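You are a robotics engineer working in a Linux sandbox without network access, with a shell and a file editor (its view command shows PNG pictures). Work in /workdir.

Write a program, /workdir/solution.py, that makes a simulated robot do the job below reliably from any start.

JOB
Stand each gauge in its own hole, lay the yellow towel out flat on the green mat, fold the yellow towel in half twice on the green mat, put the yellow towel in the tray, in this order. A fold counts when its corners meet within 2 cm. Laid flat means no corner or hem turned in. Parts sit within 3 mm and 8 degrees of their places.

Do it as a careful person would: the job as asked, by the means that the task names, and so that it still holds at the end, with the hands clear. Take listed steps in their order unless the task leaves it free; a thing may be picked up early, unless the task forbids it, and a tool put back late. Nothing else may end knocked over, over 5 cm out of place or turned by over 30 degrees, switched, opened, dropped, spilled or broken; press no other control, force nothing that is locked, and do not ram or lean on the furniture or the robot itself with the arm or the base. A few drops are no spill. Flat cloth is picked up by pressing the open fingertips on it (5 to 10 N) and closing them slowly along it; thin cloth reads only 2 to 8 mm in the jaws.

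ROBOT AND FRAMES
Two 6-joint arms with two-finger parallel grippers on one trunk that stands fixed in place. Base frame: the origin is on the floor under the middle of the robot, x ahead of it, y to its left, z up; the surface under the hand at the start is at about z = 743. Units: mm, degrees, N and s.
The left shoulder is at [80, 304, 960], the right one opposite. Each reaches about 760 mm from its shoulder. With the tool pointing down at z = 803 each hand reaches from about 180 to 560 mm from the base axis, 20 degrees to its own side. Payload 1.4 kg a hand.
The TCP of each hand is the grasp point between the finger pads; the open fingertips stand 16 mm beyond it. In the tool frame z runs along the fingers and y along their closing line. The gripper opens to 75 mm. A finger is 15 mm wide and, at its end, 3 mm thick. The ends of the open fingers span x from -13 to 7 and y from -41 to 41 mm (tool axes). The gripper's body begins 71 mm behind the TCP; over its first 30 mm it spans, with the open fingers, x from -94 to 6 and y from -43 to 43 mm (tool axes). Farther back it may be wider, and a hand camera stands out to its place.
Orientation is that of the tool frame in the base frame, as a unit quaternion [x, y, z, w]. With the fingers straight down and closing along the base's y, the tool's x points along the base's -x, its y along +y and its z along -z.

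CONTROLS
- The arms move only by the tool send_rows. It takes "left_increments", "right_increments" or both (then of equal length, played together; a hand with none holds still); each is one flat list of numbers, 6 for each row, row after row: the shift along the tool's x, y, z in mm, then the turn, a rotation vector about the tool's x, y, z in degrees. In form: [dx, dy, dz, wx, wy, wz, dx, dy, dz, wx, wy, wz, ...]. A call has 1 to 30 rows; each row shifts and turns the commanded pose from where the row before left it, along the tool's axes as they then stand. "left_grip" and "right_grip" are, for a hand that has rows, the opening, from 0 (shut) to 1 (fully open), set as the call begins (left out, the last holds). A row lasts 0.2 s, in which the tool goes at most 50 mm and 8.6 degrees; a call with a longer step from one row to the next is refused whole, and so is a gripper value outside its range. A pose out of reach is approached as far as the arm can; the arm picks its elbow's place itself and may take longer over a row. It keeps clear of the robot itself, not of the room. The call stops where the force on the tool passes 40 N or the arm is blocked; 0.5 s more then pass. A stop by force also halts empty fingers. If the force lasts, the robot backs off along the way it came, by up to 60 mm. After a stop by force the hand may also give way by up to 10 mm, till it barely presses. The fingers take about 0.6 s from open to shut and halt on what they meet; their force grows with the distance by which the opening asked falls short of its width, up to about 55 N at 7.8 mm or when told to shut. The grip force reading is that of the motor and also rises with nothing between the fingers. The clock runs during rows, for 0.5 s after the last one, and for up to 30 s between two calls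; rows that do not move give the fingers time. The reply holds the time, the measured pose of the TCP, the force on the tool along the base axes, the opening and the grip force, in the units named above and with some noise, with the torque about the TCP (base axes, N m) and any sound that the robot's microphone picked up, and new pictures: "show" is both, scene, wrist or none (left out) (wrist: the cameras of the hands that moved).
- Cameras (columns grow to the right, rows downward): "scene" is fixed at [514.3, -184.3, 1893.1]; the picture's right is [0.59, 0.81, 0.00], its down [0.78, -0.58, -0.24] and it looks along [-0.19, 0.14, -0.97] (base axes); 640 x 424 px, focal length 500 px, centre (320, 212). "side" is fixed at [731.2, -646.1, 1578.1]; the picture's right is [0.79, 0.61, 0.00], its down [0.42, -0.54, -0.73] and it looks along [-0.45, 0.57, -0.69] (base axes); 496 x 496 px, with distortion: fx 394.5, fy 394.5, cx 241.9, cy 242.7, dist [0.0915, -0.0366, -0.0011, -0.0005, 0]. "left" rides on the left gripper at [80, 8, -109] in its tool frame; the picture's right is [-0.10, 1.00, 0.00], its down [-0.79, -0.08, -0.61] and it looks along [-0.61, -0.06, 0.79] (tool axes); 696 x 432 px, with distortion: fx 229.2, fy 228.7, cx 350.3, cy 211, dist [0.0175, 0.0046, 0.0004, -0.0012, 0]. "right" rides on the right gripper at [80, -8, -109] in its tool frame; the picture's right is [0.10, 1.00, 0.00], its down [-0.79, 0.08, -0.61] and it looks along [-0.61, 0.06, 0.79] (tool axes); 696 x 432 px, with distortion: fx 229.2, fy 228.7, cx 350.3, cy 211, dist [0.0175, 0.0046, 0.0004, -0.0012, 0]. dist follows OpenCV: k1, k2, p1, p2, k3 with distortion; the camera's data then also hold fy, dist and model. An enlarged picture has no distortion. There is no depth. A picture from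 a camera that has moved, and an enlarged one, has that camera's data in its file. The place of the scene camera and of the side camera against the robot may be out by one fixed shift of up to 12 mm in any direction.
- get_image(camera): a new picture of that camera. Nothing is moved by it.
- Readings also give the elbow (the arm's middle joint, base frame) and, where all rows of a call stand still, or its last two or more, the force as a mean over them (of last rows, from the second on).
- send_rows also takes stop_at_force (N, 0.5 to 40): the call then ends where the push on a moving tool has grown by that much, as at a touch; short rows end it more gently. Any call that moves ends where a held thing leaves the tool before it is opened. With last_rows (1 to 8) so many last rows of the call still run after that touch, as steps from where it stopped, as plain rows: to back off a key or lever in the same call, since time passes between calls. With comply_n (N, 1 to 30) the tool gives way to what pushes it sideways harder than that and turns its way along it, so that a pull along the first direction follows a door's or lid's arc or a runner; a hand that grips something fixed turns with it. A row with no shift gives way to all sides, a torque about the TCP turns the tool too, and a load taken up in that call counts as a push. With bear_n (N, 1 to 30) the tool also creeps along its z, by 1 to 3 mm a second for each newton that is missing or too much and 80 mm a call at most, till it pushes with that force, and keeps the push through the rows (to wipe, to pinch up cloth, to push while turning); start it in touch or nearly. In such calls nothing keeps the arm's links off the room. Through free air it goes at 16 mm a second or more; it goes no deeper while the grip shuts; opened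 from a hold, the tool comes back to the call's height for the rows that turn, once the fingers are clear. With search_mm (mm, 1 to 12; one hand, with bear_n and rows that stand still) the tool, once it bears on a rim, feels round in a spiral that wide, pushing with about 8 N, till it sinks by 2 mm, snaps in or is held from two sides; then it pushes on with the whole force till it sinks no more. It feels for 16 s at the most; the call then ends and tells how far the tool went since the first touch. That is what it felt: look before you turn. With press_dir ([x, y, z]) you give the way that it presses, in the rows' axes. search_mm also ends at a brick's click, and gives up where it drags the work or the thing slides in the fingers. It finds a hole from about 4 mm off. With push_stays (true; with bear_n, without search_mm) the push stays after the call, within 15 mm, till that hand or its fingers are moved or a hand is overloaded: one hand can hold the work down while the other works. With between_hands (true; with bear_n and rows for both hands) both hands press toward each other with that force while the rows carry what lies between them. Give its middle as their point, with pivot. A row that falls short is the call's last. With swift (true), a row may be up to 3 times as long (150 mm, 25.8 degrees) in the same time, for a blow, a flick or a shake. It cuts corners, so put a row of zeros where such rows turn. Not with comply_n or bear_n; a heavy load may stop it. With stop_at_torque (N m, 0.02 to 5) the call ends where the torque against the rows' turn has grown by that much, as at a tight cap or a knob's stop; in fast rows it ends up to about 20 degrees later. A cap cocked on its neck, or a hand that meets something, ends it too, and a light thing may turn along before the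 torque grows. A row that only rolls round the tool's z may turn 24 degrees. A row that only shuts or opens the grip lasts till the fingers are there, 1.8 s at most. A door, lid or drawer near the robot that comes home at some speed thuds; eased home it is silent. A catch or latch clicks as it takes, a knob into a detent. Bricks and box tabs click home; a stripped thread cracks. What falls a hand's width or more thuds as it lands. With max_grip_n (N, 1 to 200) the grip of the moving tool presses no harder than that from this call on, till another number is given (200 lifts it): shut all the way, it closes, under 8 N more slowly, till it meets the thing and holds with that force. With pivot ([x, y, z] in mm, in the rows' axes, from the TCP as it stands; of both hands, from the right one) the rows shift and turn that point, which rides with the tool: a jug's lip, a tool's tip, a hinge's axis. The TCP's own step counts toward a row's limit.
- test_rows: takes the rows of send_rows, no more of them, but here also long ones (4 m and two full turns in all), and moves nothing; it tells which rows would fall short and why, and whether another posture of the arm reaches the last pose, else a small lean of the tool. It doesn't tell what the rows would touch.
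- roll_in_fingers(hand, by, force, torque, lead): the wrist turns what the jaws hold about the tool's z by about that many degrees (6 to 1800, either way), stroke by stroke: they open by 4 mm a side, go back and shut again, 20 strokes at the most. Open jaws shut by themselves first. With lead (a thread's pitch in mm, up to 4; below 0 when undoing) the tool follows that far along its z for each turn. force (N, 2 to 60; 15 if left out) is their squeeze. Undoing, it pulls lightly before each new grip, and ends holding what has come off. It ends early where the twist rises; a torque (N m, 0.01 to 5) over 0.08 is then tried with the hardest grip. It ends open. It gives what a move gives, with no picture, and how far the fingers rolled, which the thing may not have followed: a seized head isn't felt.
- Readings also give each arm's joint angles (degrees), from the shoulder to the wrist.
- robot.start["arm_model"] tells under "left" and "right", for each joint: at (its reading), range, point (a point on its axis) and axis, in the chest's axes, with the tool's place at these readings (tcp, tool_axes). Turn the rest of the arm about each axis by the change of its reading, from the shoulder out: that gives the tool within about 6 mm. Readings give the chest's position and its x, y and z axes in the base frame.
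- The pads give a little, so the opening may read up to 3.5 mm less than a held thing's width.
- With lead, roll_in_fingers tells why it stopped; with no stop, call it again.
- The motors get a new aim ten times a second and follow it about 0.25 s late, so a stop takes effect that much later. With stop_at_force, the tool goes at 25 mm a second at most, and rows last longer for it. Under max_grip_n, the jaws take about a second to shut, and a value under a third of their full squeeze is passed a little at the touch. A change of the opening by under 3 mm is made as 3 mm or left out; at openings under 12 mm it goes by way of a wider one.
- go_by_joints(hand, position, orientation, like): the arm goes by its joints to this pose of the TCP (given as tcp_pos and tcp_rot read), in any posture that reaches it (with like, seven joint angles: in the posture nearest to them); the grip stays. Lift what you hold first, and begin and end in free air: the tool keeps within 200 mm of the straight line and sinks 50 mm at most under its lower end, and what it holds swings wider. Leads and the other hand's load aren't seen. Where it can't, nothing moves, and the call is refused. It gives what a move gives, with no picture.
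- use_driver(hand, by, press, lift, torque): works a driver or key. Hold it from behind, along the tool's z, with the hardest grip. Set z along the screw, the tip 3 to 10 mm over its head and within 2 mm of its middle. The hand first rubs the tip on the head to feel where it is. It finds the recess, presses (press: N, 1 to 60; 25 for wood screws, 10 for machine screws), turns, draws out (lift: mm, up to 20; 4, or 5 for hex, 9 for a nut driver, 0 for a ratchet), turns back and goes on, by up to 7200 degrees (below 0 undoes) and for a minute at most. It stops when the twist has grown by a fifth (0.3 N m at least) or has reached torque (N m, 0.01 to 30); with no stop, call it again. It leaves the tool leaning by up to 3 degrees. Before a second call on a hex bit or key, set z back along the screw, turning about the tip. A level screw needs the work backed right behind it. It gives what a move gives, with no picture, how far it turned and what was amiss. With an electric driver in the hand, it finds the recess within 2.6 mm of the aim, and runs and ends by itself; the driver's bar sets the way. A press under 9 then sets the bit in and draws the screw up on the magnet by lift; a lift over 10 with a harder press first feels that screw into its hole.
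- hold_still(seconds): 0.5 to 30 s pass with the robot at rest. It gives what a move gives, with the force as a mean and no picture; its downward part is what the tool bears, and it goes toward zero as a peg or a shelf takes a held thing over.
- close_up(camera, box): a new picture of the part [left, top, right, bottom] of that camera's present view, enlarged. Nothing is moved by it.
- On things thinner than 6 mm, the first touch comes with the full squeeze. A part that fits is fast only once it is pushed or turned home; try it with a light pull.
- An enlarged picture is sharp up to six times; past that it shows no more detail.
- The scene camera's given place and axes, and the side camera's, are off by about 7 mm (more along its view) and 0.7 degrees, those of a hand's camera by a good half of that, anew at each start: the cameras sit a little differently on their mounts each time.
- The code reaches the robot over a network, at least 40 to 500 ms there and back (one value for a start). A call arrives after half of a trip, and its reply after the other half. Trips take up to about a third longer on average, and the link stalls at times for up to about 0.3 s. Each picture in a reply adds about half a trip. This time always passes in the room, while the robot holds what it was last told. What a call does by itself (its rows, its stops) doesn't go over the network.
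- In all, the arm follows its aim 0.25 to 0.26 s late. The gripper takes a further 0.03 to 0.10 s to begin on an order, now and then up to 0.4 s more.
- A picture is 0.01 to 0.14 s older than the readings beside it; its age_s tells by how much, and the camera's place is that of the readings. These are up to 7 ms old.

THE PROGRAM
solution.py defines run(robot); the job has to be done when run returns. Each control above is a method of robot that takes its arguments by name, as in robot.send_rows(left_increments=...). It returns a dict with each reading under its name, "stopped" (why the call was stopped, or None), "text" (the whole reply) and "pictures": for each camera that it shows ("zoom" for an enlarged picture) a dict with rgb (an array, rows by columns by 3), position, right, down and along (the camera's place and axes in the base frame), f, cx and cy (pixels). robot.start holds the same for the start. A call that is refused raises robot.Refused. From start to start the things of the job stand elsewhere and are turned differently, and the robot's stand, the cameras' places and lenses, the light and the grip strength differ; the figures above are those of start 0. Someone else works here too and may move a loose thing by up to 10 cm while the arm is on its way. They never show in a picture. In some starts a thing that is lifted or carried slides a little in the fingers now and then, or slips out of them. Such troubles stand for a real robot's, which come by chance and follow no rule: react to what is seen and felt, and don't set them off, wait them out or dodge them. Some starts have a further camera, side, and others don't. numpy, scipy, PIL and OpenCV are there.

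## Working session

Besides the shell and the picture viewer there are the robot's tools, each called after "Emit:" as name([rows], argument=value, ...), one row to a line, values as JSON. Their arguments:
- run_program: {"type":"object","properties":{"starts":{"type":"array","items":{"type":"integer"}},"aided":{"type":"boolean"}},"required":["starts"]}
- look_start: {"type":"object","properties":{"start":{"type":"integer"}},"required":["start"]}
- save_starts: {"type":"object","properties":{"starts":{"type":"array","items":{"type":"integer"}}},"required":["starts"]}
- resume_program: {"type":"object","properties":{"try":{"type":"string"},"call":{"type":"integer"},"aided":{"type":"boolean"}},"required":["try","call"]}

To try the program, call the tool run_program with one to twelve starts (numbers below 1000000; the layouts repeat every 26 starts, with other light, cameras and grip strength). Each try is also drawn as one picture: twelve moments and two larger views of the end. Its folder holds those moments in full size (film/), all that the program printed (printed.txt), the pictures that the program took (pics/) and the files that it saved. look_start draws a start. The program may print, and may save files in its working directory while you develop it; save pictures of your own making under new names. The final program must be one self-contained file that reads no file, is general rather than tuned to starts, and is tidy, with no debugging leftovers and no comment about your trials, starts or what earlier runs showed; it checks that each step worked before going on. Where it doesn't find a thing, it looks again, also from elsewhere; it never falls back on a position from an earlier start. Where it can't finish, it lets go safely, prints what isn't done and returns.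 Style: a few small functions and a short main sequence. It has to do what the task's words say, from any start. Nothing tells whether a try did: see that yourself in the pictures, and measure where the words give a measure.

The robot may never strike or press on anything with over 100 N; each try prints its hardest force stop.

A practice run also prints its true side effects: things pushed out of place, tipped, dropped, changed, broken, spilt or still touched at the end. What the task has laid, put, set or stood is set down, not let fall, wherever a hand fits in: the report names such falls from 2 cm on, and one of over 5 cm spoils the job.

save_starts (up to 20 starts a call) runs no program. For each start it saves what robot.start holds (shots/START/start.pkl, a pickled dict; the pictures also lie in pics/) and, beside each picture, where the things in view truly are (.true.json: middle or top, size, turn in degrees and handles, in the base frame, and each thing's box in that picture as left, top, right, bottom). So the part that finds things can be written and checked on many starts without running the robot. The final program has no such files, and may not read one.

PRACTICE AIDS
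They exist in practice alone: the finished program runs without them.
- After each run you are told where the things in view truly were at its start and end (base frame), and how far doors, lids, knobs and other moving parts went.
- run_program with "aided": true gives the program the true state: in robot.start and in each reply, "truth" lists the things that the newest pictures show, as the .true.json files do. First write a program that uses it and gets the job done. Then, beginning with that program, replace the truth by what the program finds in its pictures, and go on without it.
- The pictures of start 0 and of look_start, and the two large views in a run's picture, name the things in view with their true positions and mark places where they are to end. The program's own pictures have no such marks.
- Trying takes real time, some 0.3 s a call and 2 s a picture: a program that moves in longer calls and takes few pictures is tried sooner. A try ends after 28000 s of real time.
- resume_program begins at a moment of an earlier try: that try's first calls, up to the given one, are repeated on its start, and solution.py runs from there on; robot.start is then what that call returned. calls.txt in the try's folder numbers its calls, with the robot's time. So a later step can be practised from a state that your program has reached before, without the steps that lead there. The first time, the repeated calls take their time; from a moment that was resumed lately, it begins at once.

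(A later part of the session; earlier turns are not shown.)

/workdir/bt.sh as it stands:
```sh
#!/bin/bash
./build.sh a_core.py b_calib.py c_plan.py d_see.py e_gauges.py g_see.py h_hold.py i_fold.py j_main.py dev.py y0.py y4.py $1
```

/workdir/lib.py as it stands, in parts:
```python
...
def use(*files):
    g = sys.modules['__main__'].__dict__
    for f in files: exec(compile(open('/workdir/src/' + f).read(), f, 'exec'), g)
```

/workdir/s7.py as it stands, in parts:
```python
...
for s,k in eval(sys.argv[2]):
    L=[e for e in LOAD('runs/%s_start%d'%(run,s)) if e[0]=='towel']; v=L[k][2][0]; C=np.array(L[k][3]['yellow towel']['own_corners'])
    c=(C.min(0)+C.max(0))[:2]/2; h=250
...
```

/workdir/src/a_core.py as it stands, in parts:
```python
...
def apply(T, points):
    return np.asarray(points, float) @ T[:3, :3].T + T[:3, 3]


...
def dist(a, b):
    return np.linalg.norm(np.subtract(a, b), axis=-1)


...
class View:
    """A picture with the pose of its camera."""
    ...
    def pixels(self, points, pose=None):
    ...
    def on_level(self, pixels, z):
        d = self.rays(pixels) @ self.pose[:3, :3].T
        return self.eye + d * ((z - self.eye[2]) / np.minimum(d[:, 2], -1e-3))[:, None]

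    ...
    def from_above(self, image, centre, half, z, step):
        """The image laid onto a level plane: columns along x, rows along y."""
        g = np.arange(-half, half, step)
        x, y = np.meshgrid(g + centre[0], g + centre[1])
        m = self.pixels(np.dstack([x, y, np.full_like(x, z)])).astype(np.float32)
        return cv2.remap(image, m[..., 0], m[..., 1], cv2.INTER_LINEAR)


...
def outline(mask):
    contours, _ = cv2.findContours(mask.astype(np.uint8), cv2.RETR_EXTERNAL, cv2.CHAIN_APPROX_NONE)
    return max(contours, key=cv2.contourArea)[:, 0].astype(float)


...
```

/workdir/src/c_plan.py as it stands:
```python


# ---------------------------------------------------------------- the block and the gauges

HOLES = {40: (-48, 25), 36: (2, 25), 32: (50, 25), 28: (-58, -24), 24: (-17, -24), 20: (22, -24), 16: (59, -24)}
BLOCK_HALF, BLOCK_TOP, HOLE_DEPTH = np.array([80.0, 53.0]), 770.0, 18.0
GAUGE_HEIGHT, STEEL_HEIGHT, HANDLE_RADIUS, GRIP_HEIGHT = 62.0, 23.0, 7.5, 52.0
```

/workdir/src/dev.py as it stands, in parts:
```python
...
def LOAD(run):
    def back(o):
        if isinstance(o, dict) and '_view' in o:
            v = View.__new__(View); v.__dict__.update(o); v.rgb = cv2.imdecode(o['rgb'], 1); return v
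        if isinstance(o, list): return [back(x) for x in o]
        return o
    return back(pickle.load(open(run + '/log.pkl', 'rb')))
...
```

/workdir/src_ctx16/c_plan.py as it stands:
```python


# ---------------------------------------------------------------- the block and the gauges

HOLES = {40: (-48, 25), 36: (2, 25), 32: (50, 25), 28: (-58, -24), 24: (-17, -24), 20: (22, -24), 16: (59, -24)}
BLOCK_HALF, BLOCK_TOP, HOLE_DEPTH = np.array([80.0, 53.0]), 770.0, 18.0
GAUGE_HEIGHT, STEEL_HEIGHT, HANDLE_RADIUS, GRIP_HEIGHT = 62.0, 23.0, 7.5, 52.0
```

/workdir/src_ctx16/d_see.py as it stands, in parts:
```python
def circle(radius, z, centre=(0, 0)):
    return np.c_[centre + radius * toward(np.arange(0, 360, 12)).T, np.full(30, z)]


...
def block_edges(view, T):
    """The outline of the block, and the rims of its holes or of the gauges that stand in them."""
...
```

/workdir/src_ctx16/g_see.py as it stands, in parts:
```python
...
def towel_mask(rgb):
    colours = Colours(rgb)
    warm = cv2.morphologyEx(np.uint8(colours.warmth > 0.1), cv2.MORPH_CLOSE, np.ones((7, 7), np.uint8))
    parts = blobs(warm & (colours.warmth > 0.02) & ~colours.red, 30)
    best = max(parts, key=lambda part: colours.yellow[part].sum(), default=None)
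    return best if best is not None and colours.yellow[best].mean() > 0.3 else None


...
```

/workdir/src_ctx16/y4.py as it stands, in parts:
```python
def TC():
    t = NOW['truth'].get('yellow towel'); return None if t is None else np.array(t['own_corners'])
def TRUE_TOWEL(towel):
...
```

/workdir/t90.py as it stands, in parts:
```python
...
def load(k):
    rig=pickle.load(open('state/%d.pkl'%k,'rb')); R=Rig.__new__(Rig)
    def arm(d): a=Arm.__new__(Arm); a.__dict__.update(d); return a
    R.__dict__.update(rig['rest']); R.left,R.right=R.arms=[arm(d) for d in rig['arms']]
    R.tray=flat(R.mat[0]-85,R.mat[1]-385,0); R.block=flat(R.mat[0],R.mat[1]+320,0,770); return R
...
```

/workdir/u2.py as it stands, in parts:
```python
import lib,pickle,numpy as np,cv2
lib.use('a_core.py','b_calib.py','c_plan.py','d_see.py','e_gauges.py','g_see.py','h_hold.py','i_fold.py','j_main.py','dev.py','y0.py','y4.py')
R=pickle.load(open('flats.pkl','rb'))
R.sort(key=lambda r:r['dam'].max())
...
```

```bash
cd /workdir && cat > u3.py <<'EOF'
import lib,pickle,numpy as np,cv2,sys
lib.use('a_core.py','b_calib.py','c_plan.py','d_see.py','e_gauges.py','g_see.py','h_hold.py','i_fold.py','j_main.py','dev.py','y0.py','y4.py')
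R=pickle.load(open('flats.pkl','rb')); ims=[]
for key in sys.argv[1:]:
    r=[r for r in R if r['run'][5:].replace('_start',':')+'@'+r['t'].split()[1][:-1]==key][0]
    v=View.__new__(View); v.__dict__.update(r['view']); S=520;h=215;c=r['middle']
    im=v.from_above(v.rgb,c,h,744,2*h/S)[:S,:S]
    im=np.ascontiguousarray(im.transpose(1,0,2)[::-1,::-1,::-1])
    for p,d,z in zip(r['C'],r['dam'],r['z']):
        q=(int(S-(p[1]-c[1]+h)*S/2/h),int(S-(p[0]-c[0]+h)*S/2/h)); cv2.circle(im,q,1,(255,0,0),-1); cv2.putText(im,'%d z%d'%(d,z),(q[0]-20,q[1]+(-16 if q[1]<S/2 else 24)),0,0.4,(255,255,255))
    im=im[55:-55]; cv2.putText(im,key,(200,200),0,0.5,(0,0,255),2); ims.append(im)
n=3
while len(ims)%n: ims.append(ims[0]*0)
cv2.imwrite('v/a.png',np.vstack([np.hstack(ims[i:i+n]) for i in range(0,len(ims),n)]))
EOF
python3 u3.py 125:1@515 126:14@679 126:13@1044 126:18@668 126:16@1108 126:18@859
```

```text
(no output)
```

View /workdir/v/a.png

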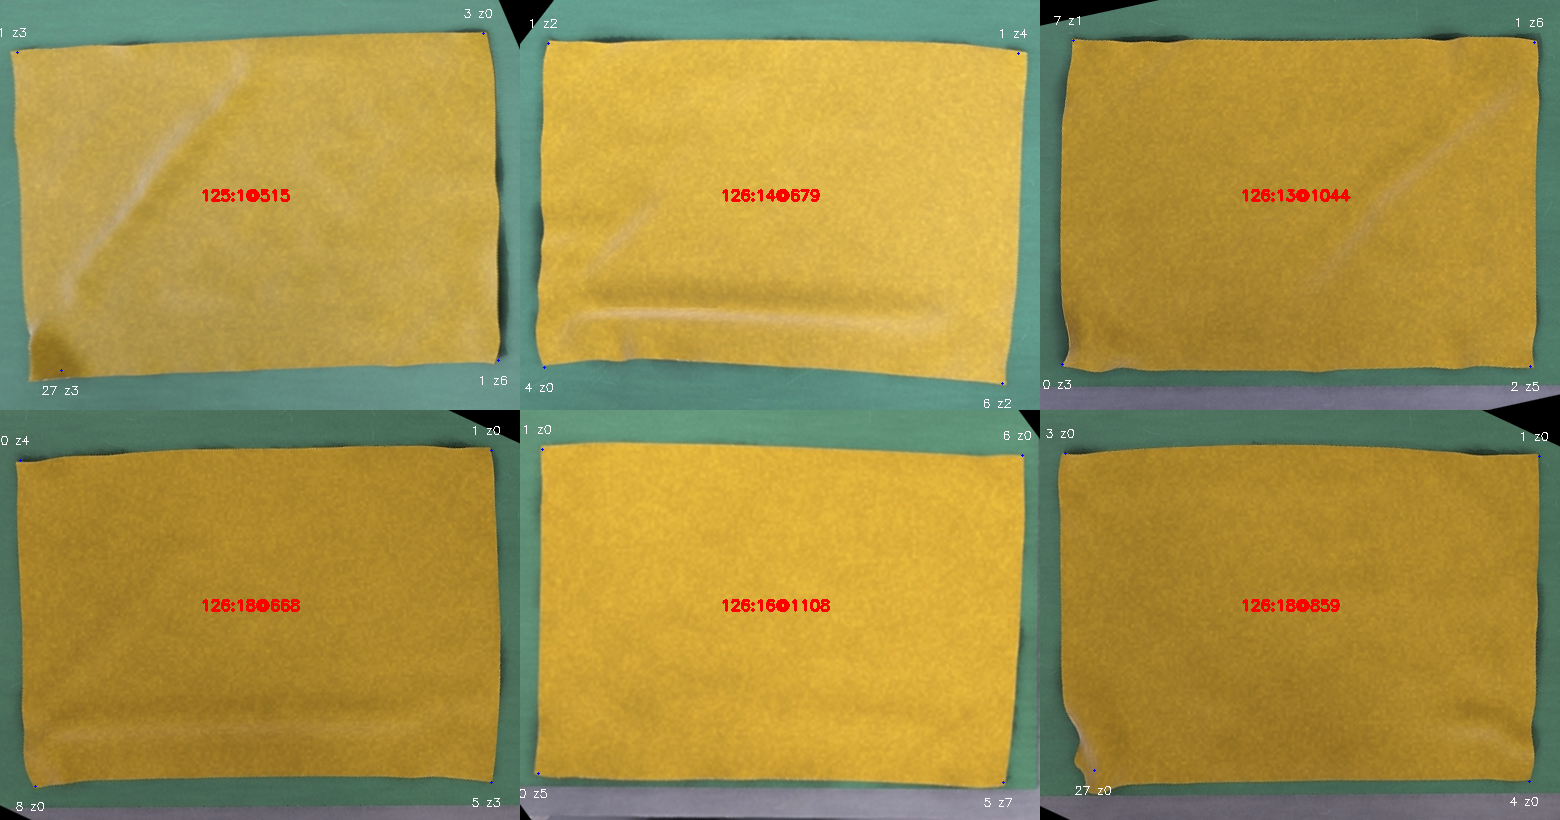

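```bash
cd /workdir && cat > u4.py <<'EOF'
import lib,sys,glob,numpy as np,cv2
lib.use('a_core.py','b_calib.py','c_plan.py','d_see.py','e_gauges.py','g_see.py','h_hold.py','i_fold.py','j_main.py','dev.py','y0.py','y4.py')
run=sys.argv[1]; ims=[]; S=380
for s,k in eval(sys.argv[2]):
    L=[e for e in LOAD('runs/%s_start%d'%(run,s)) if e[0]=='towel']; v=L[k][2][0]; C=np.array(L[k][3]['yellow towel']['own_corners'])
    c=np.array(L[k][3]['yellow towel']['centre'][:2]); h=135
    im=v.from_above(v.rgb,c,h,748,2*h/S)[:S,:S]
    im=np.ascontiguousarray(im.transpose(1,0,2)[::-1,::-1,::-1])
    for i,p in enumerate(C):
        p=v.on_level(v.pixels(p[None]),748)[0]
        q=(int(S-(p[1]-c[1]+h)*S/2/h),int(S-(p[0]-c[0]+h)*S/2/h)); cv2.circle(im,q,1,(255,0,0),-1)
    cv2.putText(im,'%d:%d  %d'%(s,k,dist(C[:,None],C).max()),(5,15),0,0.5,(0,0,255),2); ims.append(im[:300])
n=4
while len(ims)%n: ims.append(ims[0]*0)
cv2.imwrite('v/a.png',np.vstack([np.hstack(ims[i:i+n]) for i in range(0,len(ims),n)]))
EOF
python3 u4.py 126 "[(s,k) for s in (13,16,19,22,23,24) for k in (-2,-1)]"; grep -h "on mat" runs/12[0-6]_*/out.txt | sed 's/.*on mat//; s/, \[[^]]*\])/)/g; s/} .*//' | tr '\n' ' '
```

```text
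 {'10': (3), '32': (5)  {'10': (6), '32': (13)  {'10': (2), '32': (5)  {'10': (16), '32': (21)  {'10': (7), '32': (2)  {'10': (10), '32': (2)  {'10': (4), '32': (6)  {'10': (2), '32': (8)  {'10': (5), '32': (2)  {'10': (13), '32': (8)  {'10': (3), '32': (31)  {'10': (2), '32': (5)  {'10': (7), '32': (15)  {'10': (7), '32': (4)  {'10': (6), '32': (3) 
```

View /workdir/v/a.png

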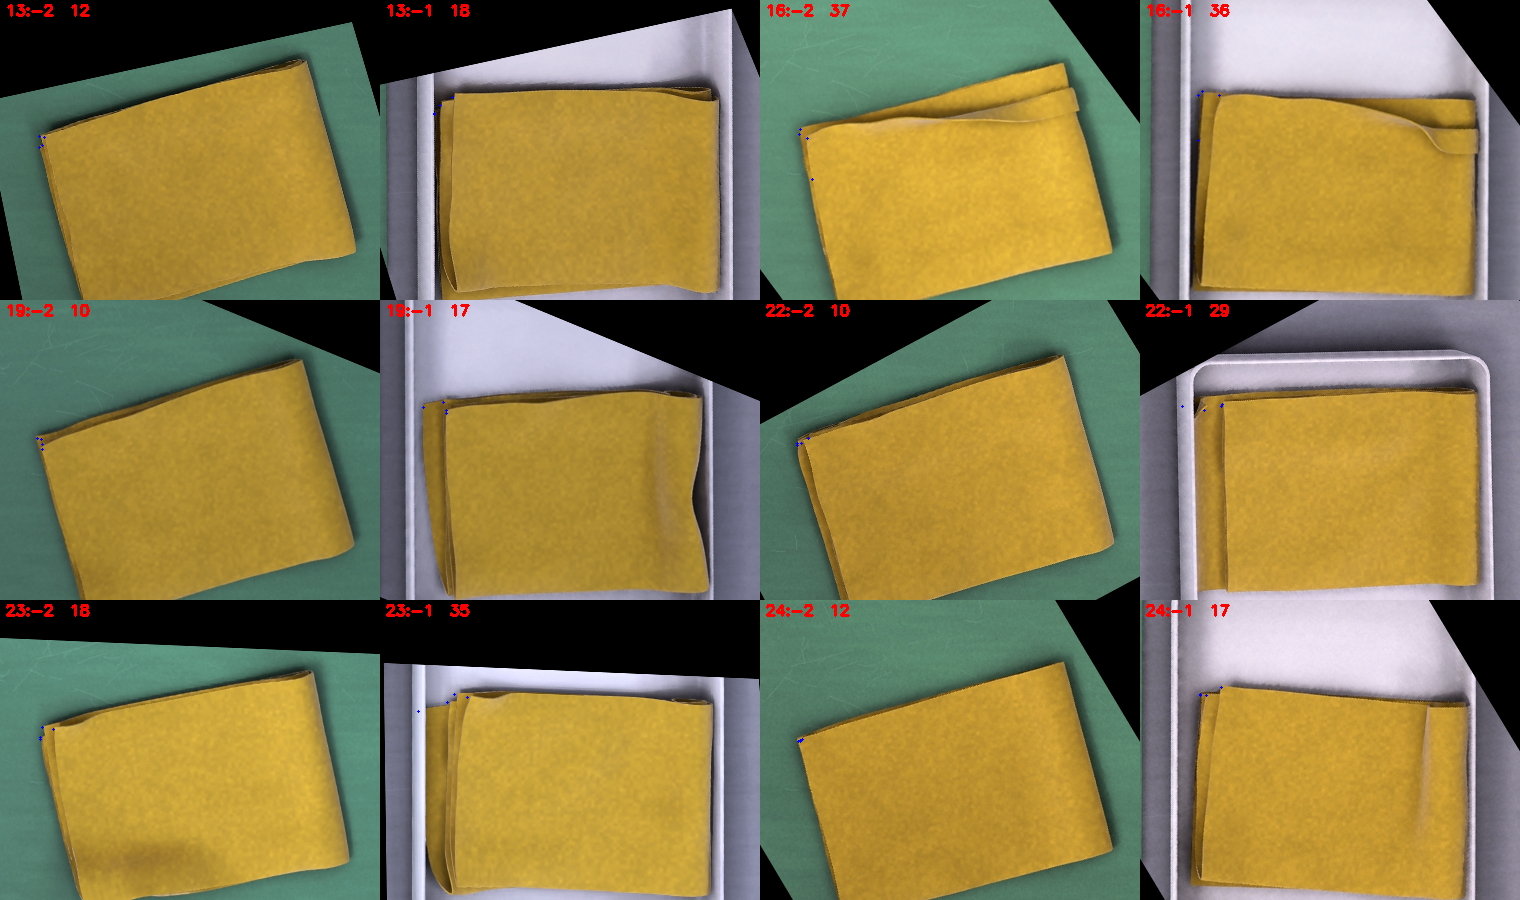

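```bash
cd /workdir && cat > u5.py <<'EOF'
import lib,sys,glob,numpy as np,cv2
lib.use('a_core.py','b_calib.py','c_plan.py','d_see.py','e_gauges.py','g_see.py','h_hold.py','i_fold.py','j_main.py','dev.py','y0.py','y4.py')
ims=[]
for s in (15,13,16):
    e=[e for e in LOAD('runs/126_start%d'%s) if e[0]=='corner'][0]; v=e[2][0]; im=v.rgb[...,::-1].copy()
    m=towel_mask(v.rgb); cv2.polylines(im,[np.int32(outline(m))],True,(0,0,255),1)
    for p in v.pixels(np.array(e[3]['yellow towel']['own_corners'])): cv2.circle(im,tuple(np.int32(p)),3,(255,0,0),-1)
    ims.append(cv2.resize(im,(500,400)))
for k in (0,2,3):
    e=[e for e in LOAD('runs/126_start20') if e[0]=='both'][k]; v=e[2][1]; im=v.rgb[...,::-1].copy()
    for p in v.pixels(apply(e[2][2],block_edges(v,e[2][2])[:,:3])): cv2.circle(im,tuple(np.int32(p)),1,(255,0,0),-1)
    ims.append(cv2.resize(im,(500,400)))
cv2.imwrite('v/a.png',np.vstack([np.hstack(ims[:3]),np.hstack(ims[3:])]))
EOF
python3 u5.py; grep "both" runs/126_start20/out.txt | head -4 | cut -c1-170
```

```text
[81 119s]   both 0.04 foot [-14.7 -16.   59.7] lean [0.1 0.4] true [-15.7  -2.9  70. ] tilt 2 moved [-0.2 -0.4  0.7]
[112 165s]   both 0.08 foot [ 4.7 -3.9 64.3] lean [-1.1  0.2] true [-14.1  -0.7  71. ] tilt 3 moved [-0.2 -0.8 -0. ]
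[143 210s]   both 0.23 foot [-14.   -4.1  67. ] lean [-1.5 -0. ] true [-17.9  -3.6  66. ] tilt 2 moved [ 0.1 -0.1  0. ]
[169 250s]   both 0.12 foot [-0.5 -4.6 63.9] lean [-1.3 -0.1] true [-16.   -2.6  67. ] tilt 2 moved [ 0.1 -0.2 -0.2]
```

View /workdir/v/a.png

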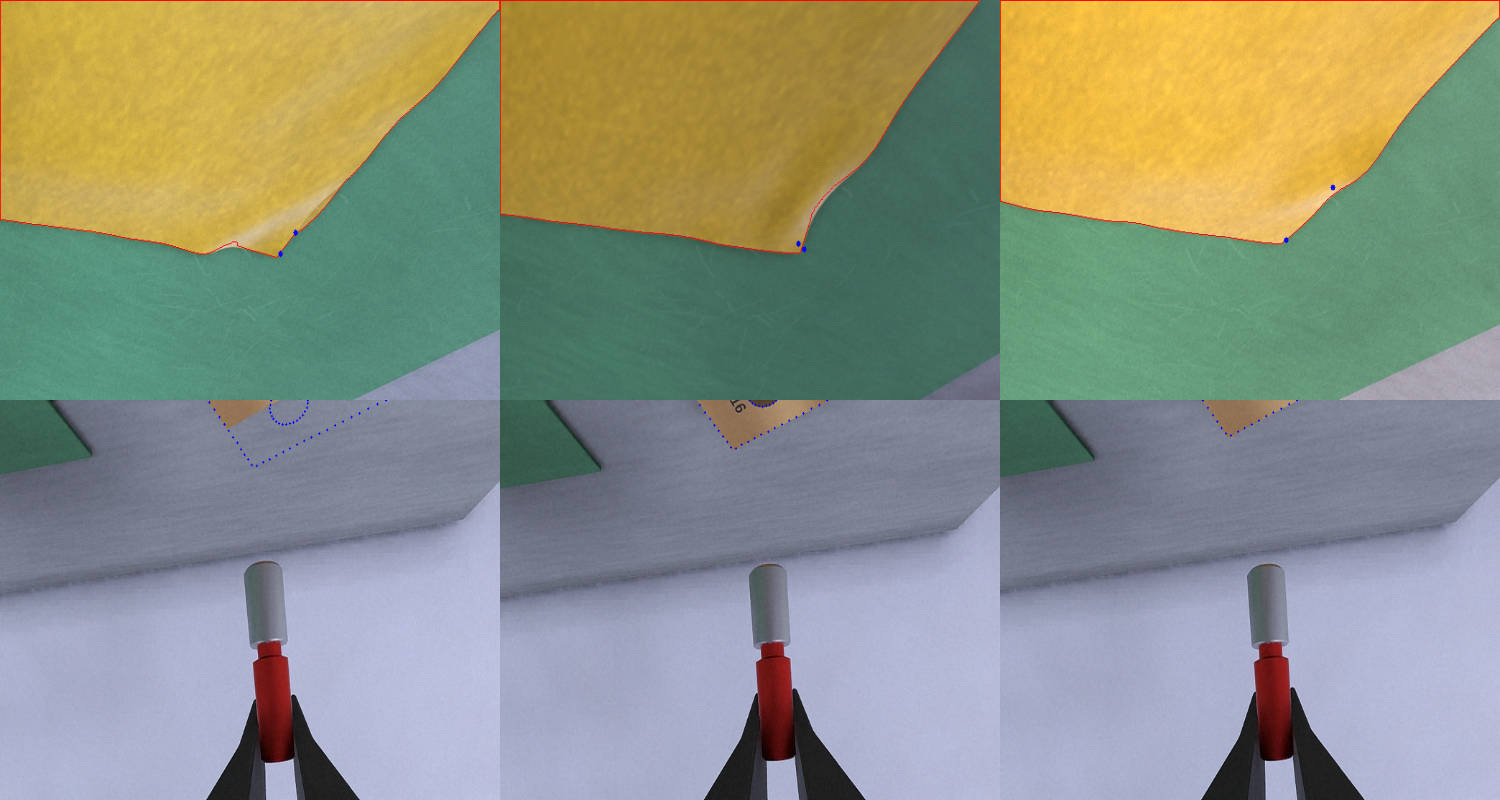

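```bash
cd /workdir && grep -E "TROUBLE|shut|LAY|astray" runs/126_start18/out.txt | sed -n '/TROUBLE/,$p' | sed 's/the commanded pose.*\[(/[(/; s/; the comm[^[]*//' | cut -c1-190; grep -B3 TROUBLE runs/126_start{19,22,23}/out.txt | cut -d/ -f2,3 | sed 's/out.txt//' | cut -c1-220; sed -n '405,410p;430,433p;498,501p' runs/126_start18/calls.txt | cut -c1-200
```

```text
[409 895s] TROUBLE Failed stopped in row 12 (left hand): the arm was blocked; [('work', 1788), ('turn_over', 1730), ('lay_along', 1684)]
[414 904s]  LAY 360.31 249.0 1 -78.88
[430 943s]  shut [9.6, 2.0] [9.6, 2.0]
[432 948s] TROUBLE Failed stopped in row 5 (left hand): the held thing left the tool[('work', 1792), ('lay_anew', 1810), ('lay_by_two', 1691)]
[436 959s] astray right [47.4 24.5 42.6 51.5  0.6  1.3] [ 0.5  0.1  3.4  4.8  0.8 -0.6]
[451 997s]  shut [43.5, 43.8] [2.0, 3.2]
[454 1004s]  LAY 328.01 249.0 1 -62.72
[471 1049s]  shut [2.9, 3.8] [2.9, 3.8]
[473 1053s] TROUBLE Failed stopped in row 6 (left hand): the held thing left the tool[('work', 1792), ('lay_anew', 1810), ('lay_by_two', 1691)]
[477 1064s] astray right [47.4 24.5 42.6 51.5  0.6  1.3] [ 0.4  4.3  3.3 10.2  1.7  0. ]
[479 1072s] astray right [ 3.2 41.9 95.2 41.6  1.2  1.6] [1.9 0.4 0.3 1.4 5.9 0.1]
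[494 1101s]  shut [2.3, 3.8] [2.3, 3.8]
[496 1106s] TROUBLE Failed stopped in row 8 (left hand): the held thing left the tool[('work', 1792), ('lay_anew', 1810), ('lay_by_two', 1691)]
[500 1118s] TROUBLE Failed stopped in row 18 (right hand): the arm was blocked[('put_down', 1558), ('trail_by_one', 1700), ('swing', 453)]
[503 1124s] astray right [47.4 24.5 42.6 51.5  0.6  1.3] [ 0.4  2.3  0.7  8.3  1.1 -0.3]
[505 1132s] astray right [ 3.2 41.9 95.2 41.6  1.2  1.6] [1.1 0.1 0.1 0.7 2.5 0.1]
[520 1161s]  shut [6.1, 2.6] [6.1, 2.6]
[522 1166s] TROUBLE Failed stopped in row 6 (left hand): the held thing left the tool[('work', 1792), ('lay_anew', 1810), ('lay_by_two', 1691)]
[526 1178s] TROUBLE Failed stopped in row 18 (right hand): the arm was blocked[('put_down', 1558), ('trail_by_one', 1700), ('swing', 453)]
[529 1183s] astray right [47.4 24.5 42.6 51.5  0.6  1.3] [ 0.3  2.9 -0.1  9.2  1.1 -0.3]
[531 1191s] astray right [ 3.2 41.9 95.2 41.6  1.2  1.6] [ 0.7 -0.2  0.4  0.5  2.5  0.2]
126_start19/-[238 386s] TOWEL 0.97 0.96 [[289, -20, 763], [298, -269, 744], [669, -290, 744], [668, -15, 744]] [249, 371, 275, 379]
126_start19/-[238 386s]  sheet [ 477 -147] 88 short [ 2  7  6 15] blunt [ 3  3  5 13] off -12 1 true in [ 2  8 14 24] z [ 0  0 19  0]
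126_start19/-[238 386s] PAIR 6.52 ['c1:6', 'c2:12'] -1 corners wrong [-1, 0]
126_start19/:[240 395s] TROUBLE Failed stopped in row 6 (left hand): the arm was blocked (arm near the other  [('work', 1792), ('lay_anew', 1805), ('pinch', 1520)]
--
126_start22/-[181 281s] astray left [-57.7  42.   94.1  44.2 -26.9 -93.8] [ 0.1 -5.5 -5.5 10.2 -0.   0.2]
126_start22/-[181 281s] astray right [  8.1  30.8 115.2  39.3   1.5 -83.3] [ 0.  -6.5 -3.  10.2  0.8 -0.1]
126_start22/-[190 295s]  shut [2.0, 10.1] [2.0, 10.1]
126_start22/:[192 297s] TROUBLE Failed stopped in row 5 (left hand): the arm was blocked (arm near the other  [('work', 1792), ('lay_anew', 1810), ('lay_by_two', 1691)]
405 883.3 s send_rows
406 886.8 s send_rows
407 888.9 s send_rows
408 891.0 s send_rows
409 894.8 s send_rows
410 895.9 s go_by_joints
430 943.4 s send_rows
431 945.6 s send_rows
432 948.2 s send_rows
433 949.3 s go_by_joints
498 1112.2 s send_rows
499 1113.3 s go_by_joints
500 1118.3 s send_rows
501 1120.2 s send_rows
```

```bash
cd /workdir && grep -h -A4 "\] ONE" runs/12[3-6]_*/out.txt | grep -E "astray|ONE|TROUBLE" | cut -c1-120 | head -20; sed -n '432,440p' runs/126_start18/calls.txt; ls runs/126_start18/film | head -20; grep -c "" runs/126_start18/printed.txt; ls runs/126_start18
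```

```text
[24 36s] ONE ['c2:74']
[267 570s] ONE ['c2:8']
[24 36s] ONE ['c2:75']
[42 81s] ONE ['c0:17']
[60 123s] ONE ['c2:103']
[95 189s] ONE ['c0:122']
[104 206s] TROUBLE stopped in row 4 (right hand): the held thing left the tool; the commanded pose 
[110 223s] astray left [-59.2  42.2  44.    1.3  -1.1   0.1] [-0.4 -4.3  8.4 -4.6  0.2  0.8]
[118 239s] ONE ['c2:99']
[85 167s] ONE ['c2:8']
[101 202s] ONE ['c0:12']
[111 226s] TROUBLE stopped in row 25 (left hand): the arm was blocked; the commanded pose is now th
[42 75s] ONE ['c0:44']
[176 376s] ONE ['c0:3']
[197 292s] ONE ['c0:67']
[485 948s] ONE ['c3:199']
[547 1083s] ONE ['c0:88']
[557 1108s] astray left [-59.2  42.2  44.1   0.8  -1.2   1.3] [-0.1 -1.9  2.7 -0.3  0.1 -0.3]
432 948.2 s send_rows
433 949.3 s go_by_joints
434 954.0 s send_rows
435 955.1 s go_by_joints
436 959.4 s send_rows
437 960.5 s go_by_joints
438 967.2 s send_rows
439 969.4 s send_rows
440 971.0 s send_rows
00_0s.png
01_44s.png
02_97s.png
03_163s.png
04_263s.png
05_404s.png
06_537s.png
07_642s.png
08_737s.png
09_823s.png
10_999s.png
11_1200s.png
11
calls.txt
film
film.png
log.pkl
moves.pkl
out.txt
pics
printed.txt
solution.py
```

View /workdir/runs/126_start18/film.png

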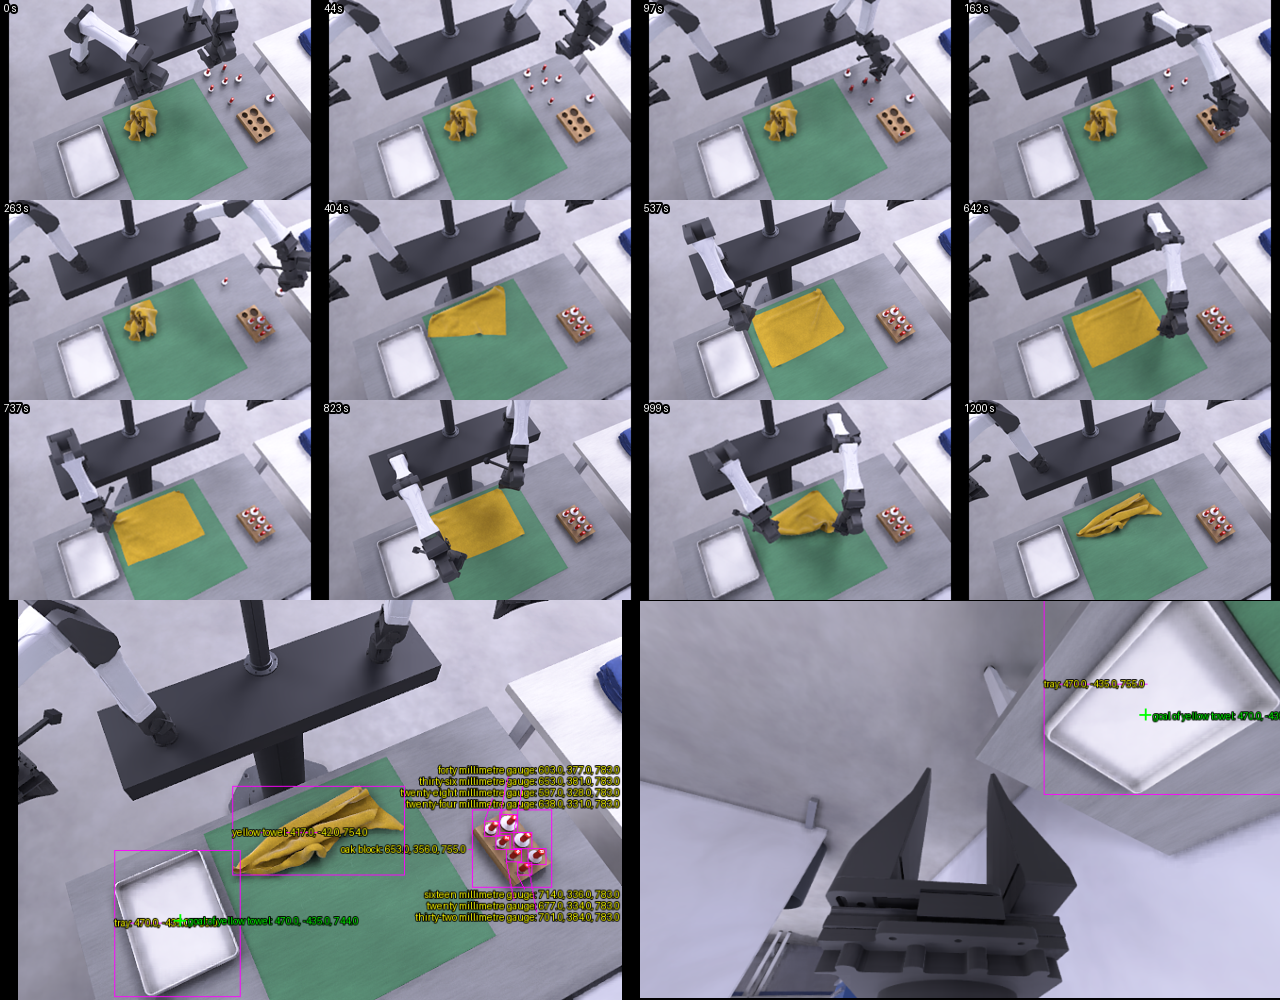

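```bash
cd /workdir && wc -l a_core.py b_calib.py c_plan.py d_see.py e_gauges.py g_see.py h_hold.py i_fold.py j_main.py dev.py y0.py y4.py && cat bt.sh final.sh && cat j_main.py
```

```text
0 totalwc: a_core.py: No such file or directory
wc: b_calib.py: No such file or directory
wc: c_plan.py: No such file or directory
wc: d_see.py: No such file or directory
wc: e_gauges.py: No such file or directory
wc: g_see.py: No such file or directory
wc: h_hold.py: No such file or directory
wc: i_fold.py: No such file or directory
wc: j_main.py: No such file or directory
wc: dev.py: No such file or directory
wc: y0.py: No such file or directory
wc: y4.py: No such file or directory
```

```bash
cd /workdir && cat a_core.py
```

```text
cat: a_core.py: No such file or directory
```

```bash
cd /workdir && cat g_see.py
```

```text
cat: g_see.py: No such file or directory
```

```bash
cd /workdir && ls | head -150 | tr '\n' ' ' && echo && cat bt.sh final.sh
```

```text
__pycache__ around.pkl bl.pkl bt.sh build.sh cal.pkl cam.py e2.py ears.pkl ed1.py ed2.py ed3.py f2.py final.py final.sh flats.pkl h_hold_ctx15.txt i_fold_ctx14.txt k1.py k2.py k3.py k4.py k5.py k6.py k7.py kin.py last.py lays.py lib.py mont.py mv.py mv2.py o.sh off.py pics poses.pkl queue.txt res.sh runs s2.py s3.py s4.py s5.py s6.py s7.py s8.py seq.py shots show.py show2.py solution.py src src_ctx16 src_ctx3 start0 state t1.py t10.py t11.py t12.py t13.py t14.py t15.py t16.py t17.py t18.py t19.py t2.py t20.py t21.py t22.py t23.py t24.py t25.py t26.py t27.py t28.py t29.py t3.py t30.py t31.py t32.py t33.py t34.py t35.py t36.py t4.py t40.py t41.py t42.py t43.py t44.py t5.py t50.py t51.py t52.py t53.py t6.py t60.py t61.py t62.py t63.py t7.py t70.py t71.py t8.py t80.py t9.py t90.py t91.py t92.py tab.py u1.py u2.py u3.py u4.py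 u5.py v vs.py 
#!/bin/bash
./build.sh a_core.py b_calib.py c_plan.py d_see.py e_gauges.py g_see.py h_hold.py i_fold.py j_main.py dev.py y0.py y4.py $1
#!/bin/bash
cd /workdir/src; cat a_core.py b_calib.py c_plan.py d_see.py e_gauges.py g_see.py h_hold.py i_fold.py j_main.py | grep -v '#D$' > ../final.py
cd ..; python3 -m py_compile final.py; python3 -m pyflakes final.py 2>/dev/null; grep -n "OUT\|KEEP\|DEBUG\|TELL\|P\[\|P\.get" final.py; wc final.py; awk 'length>120{print FILENAME": "FNR": "length}' final.py
```

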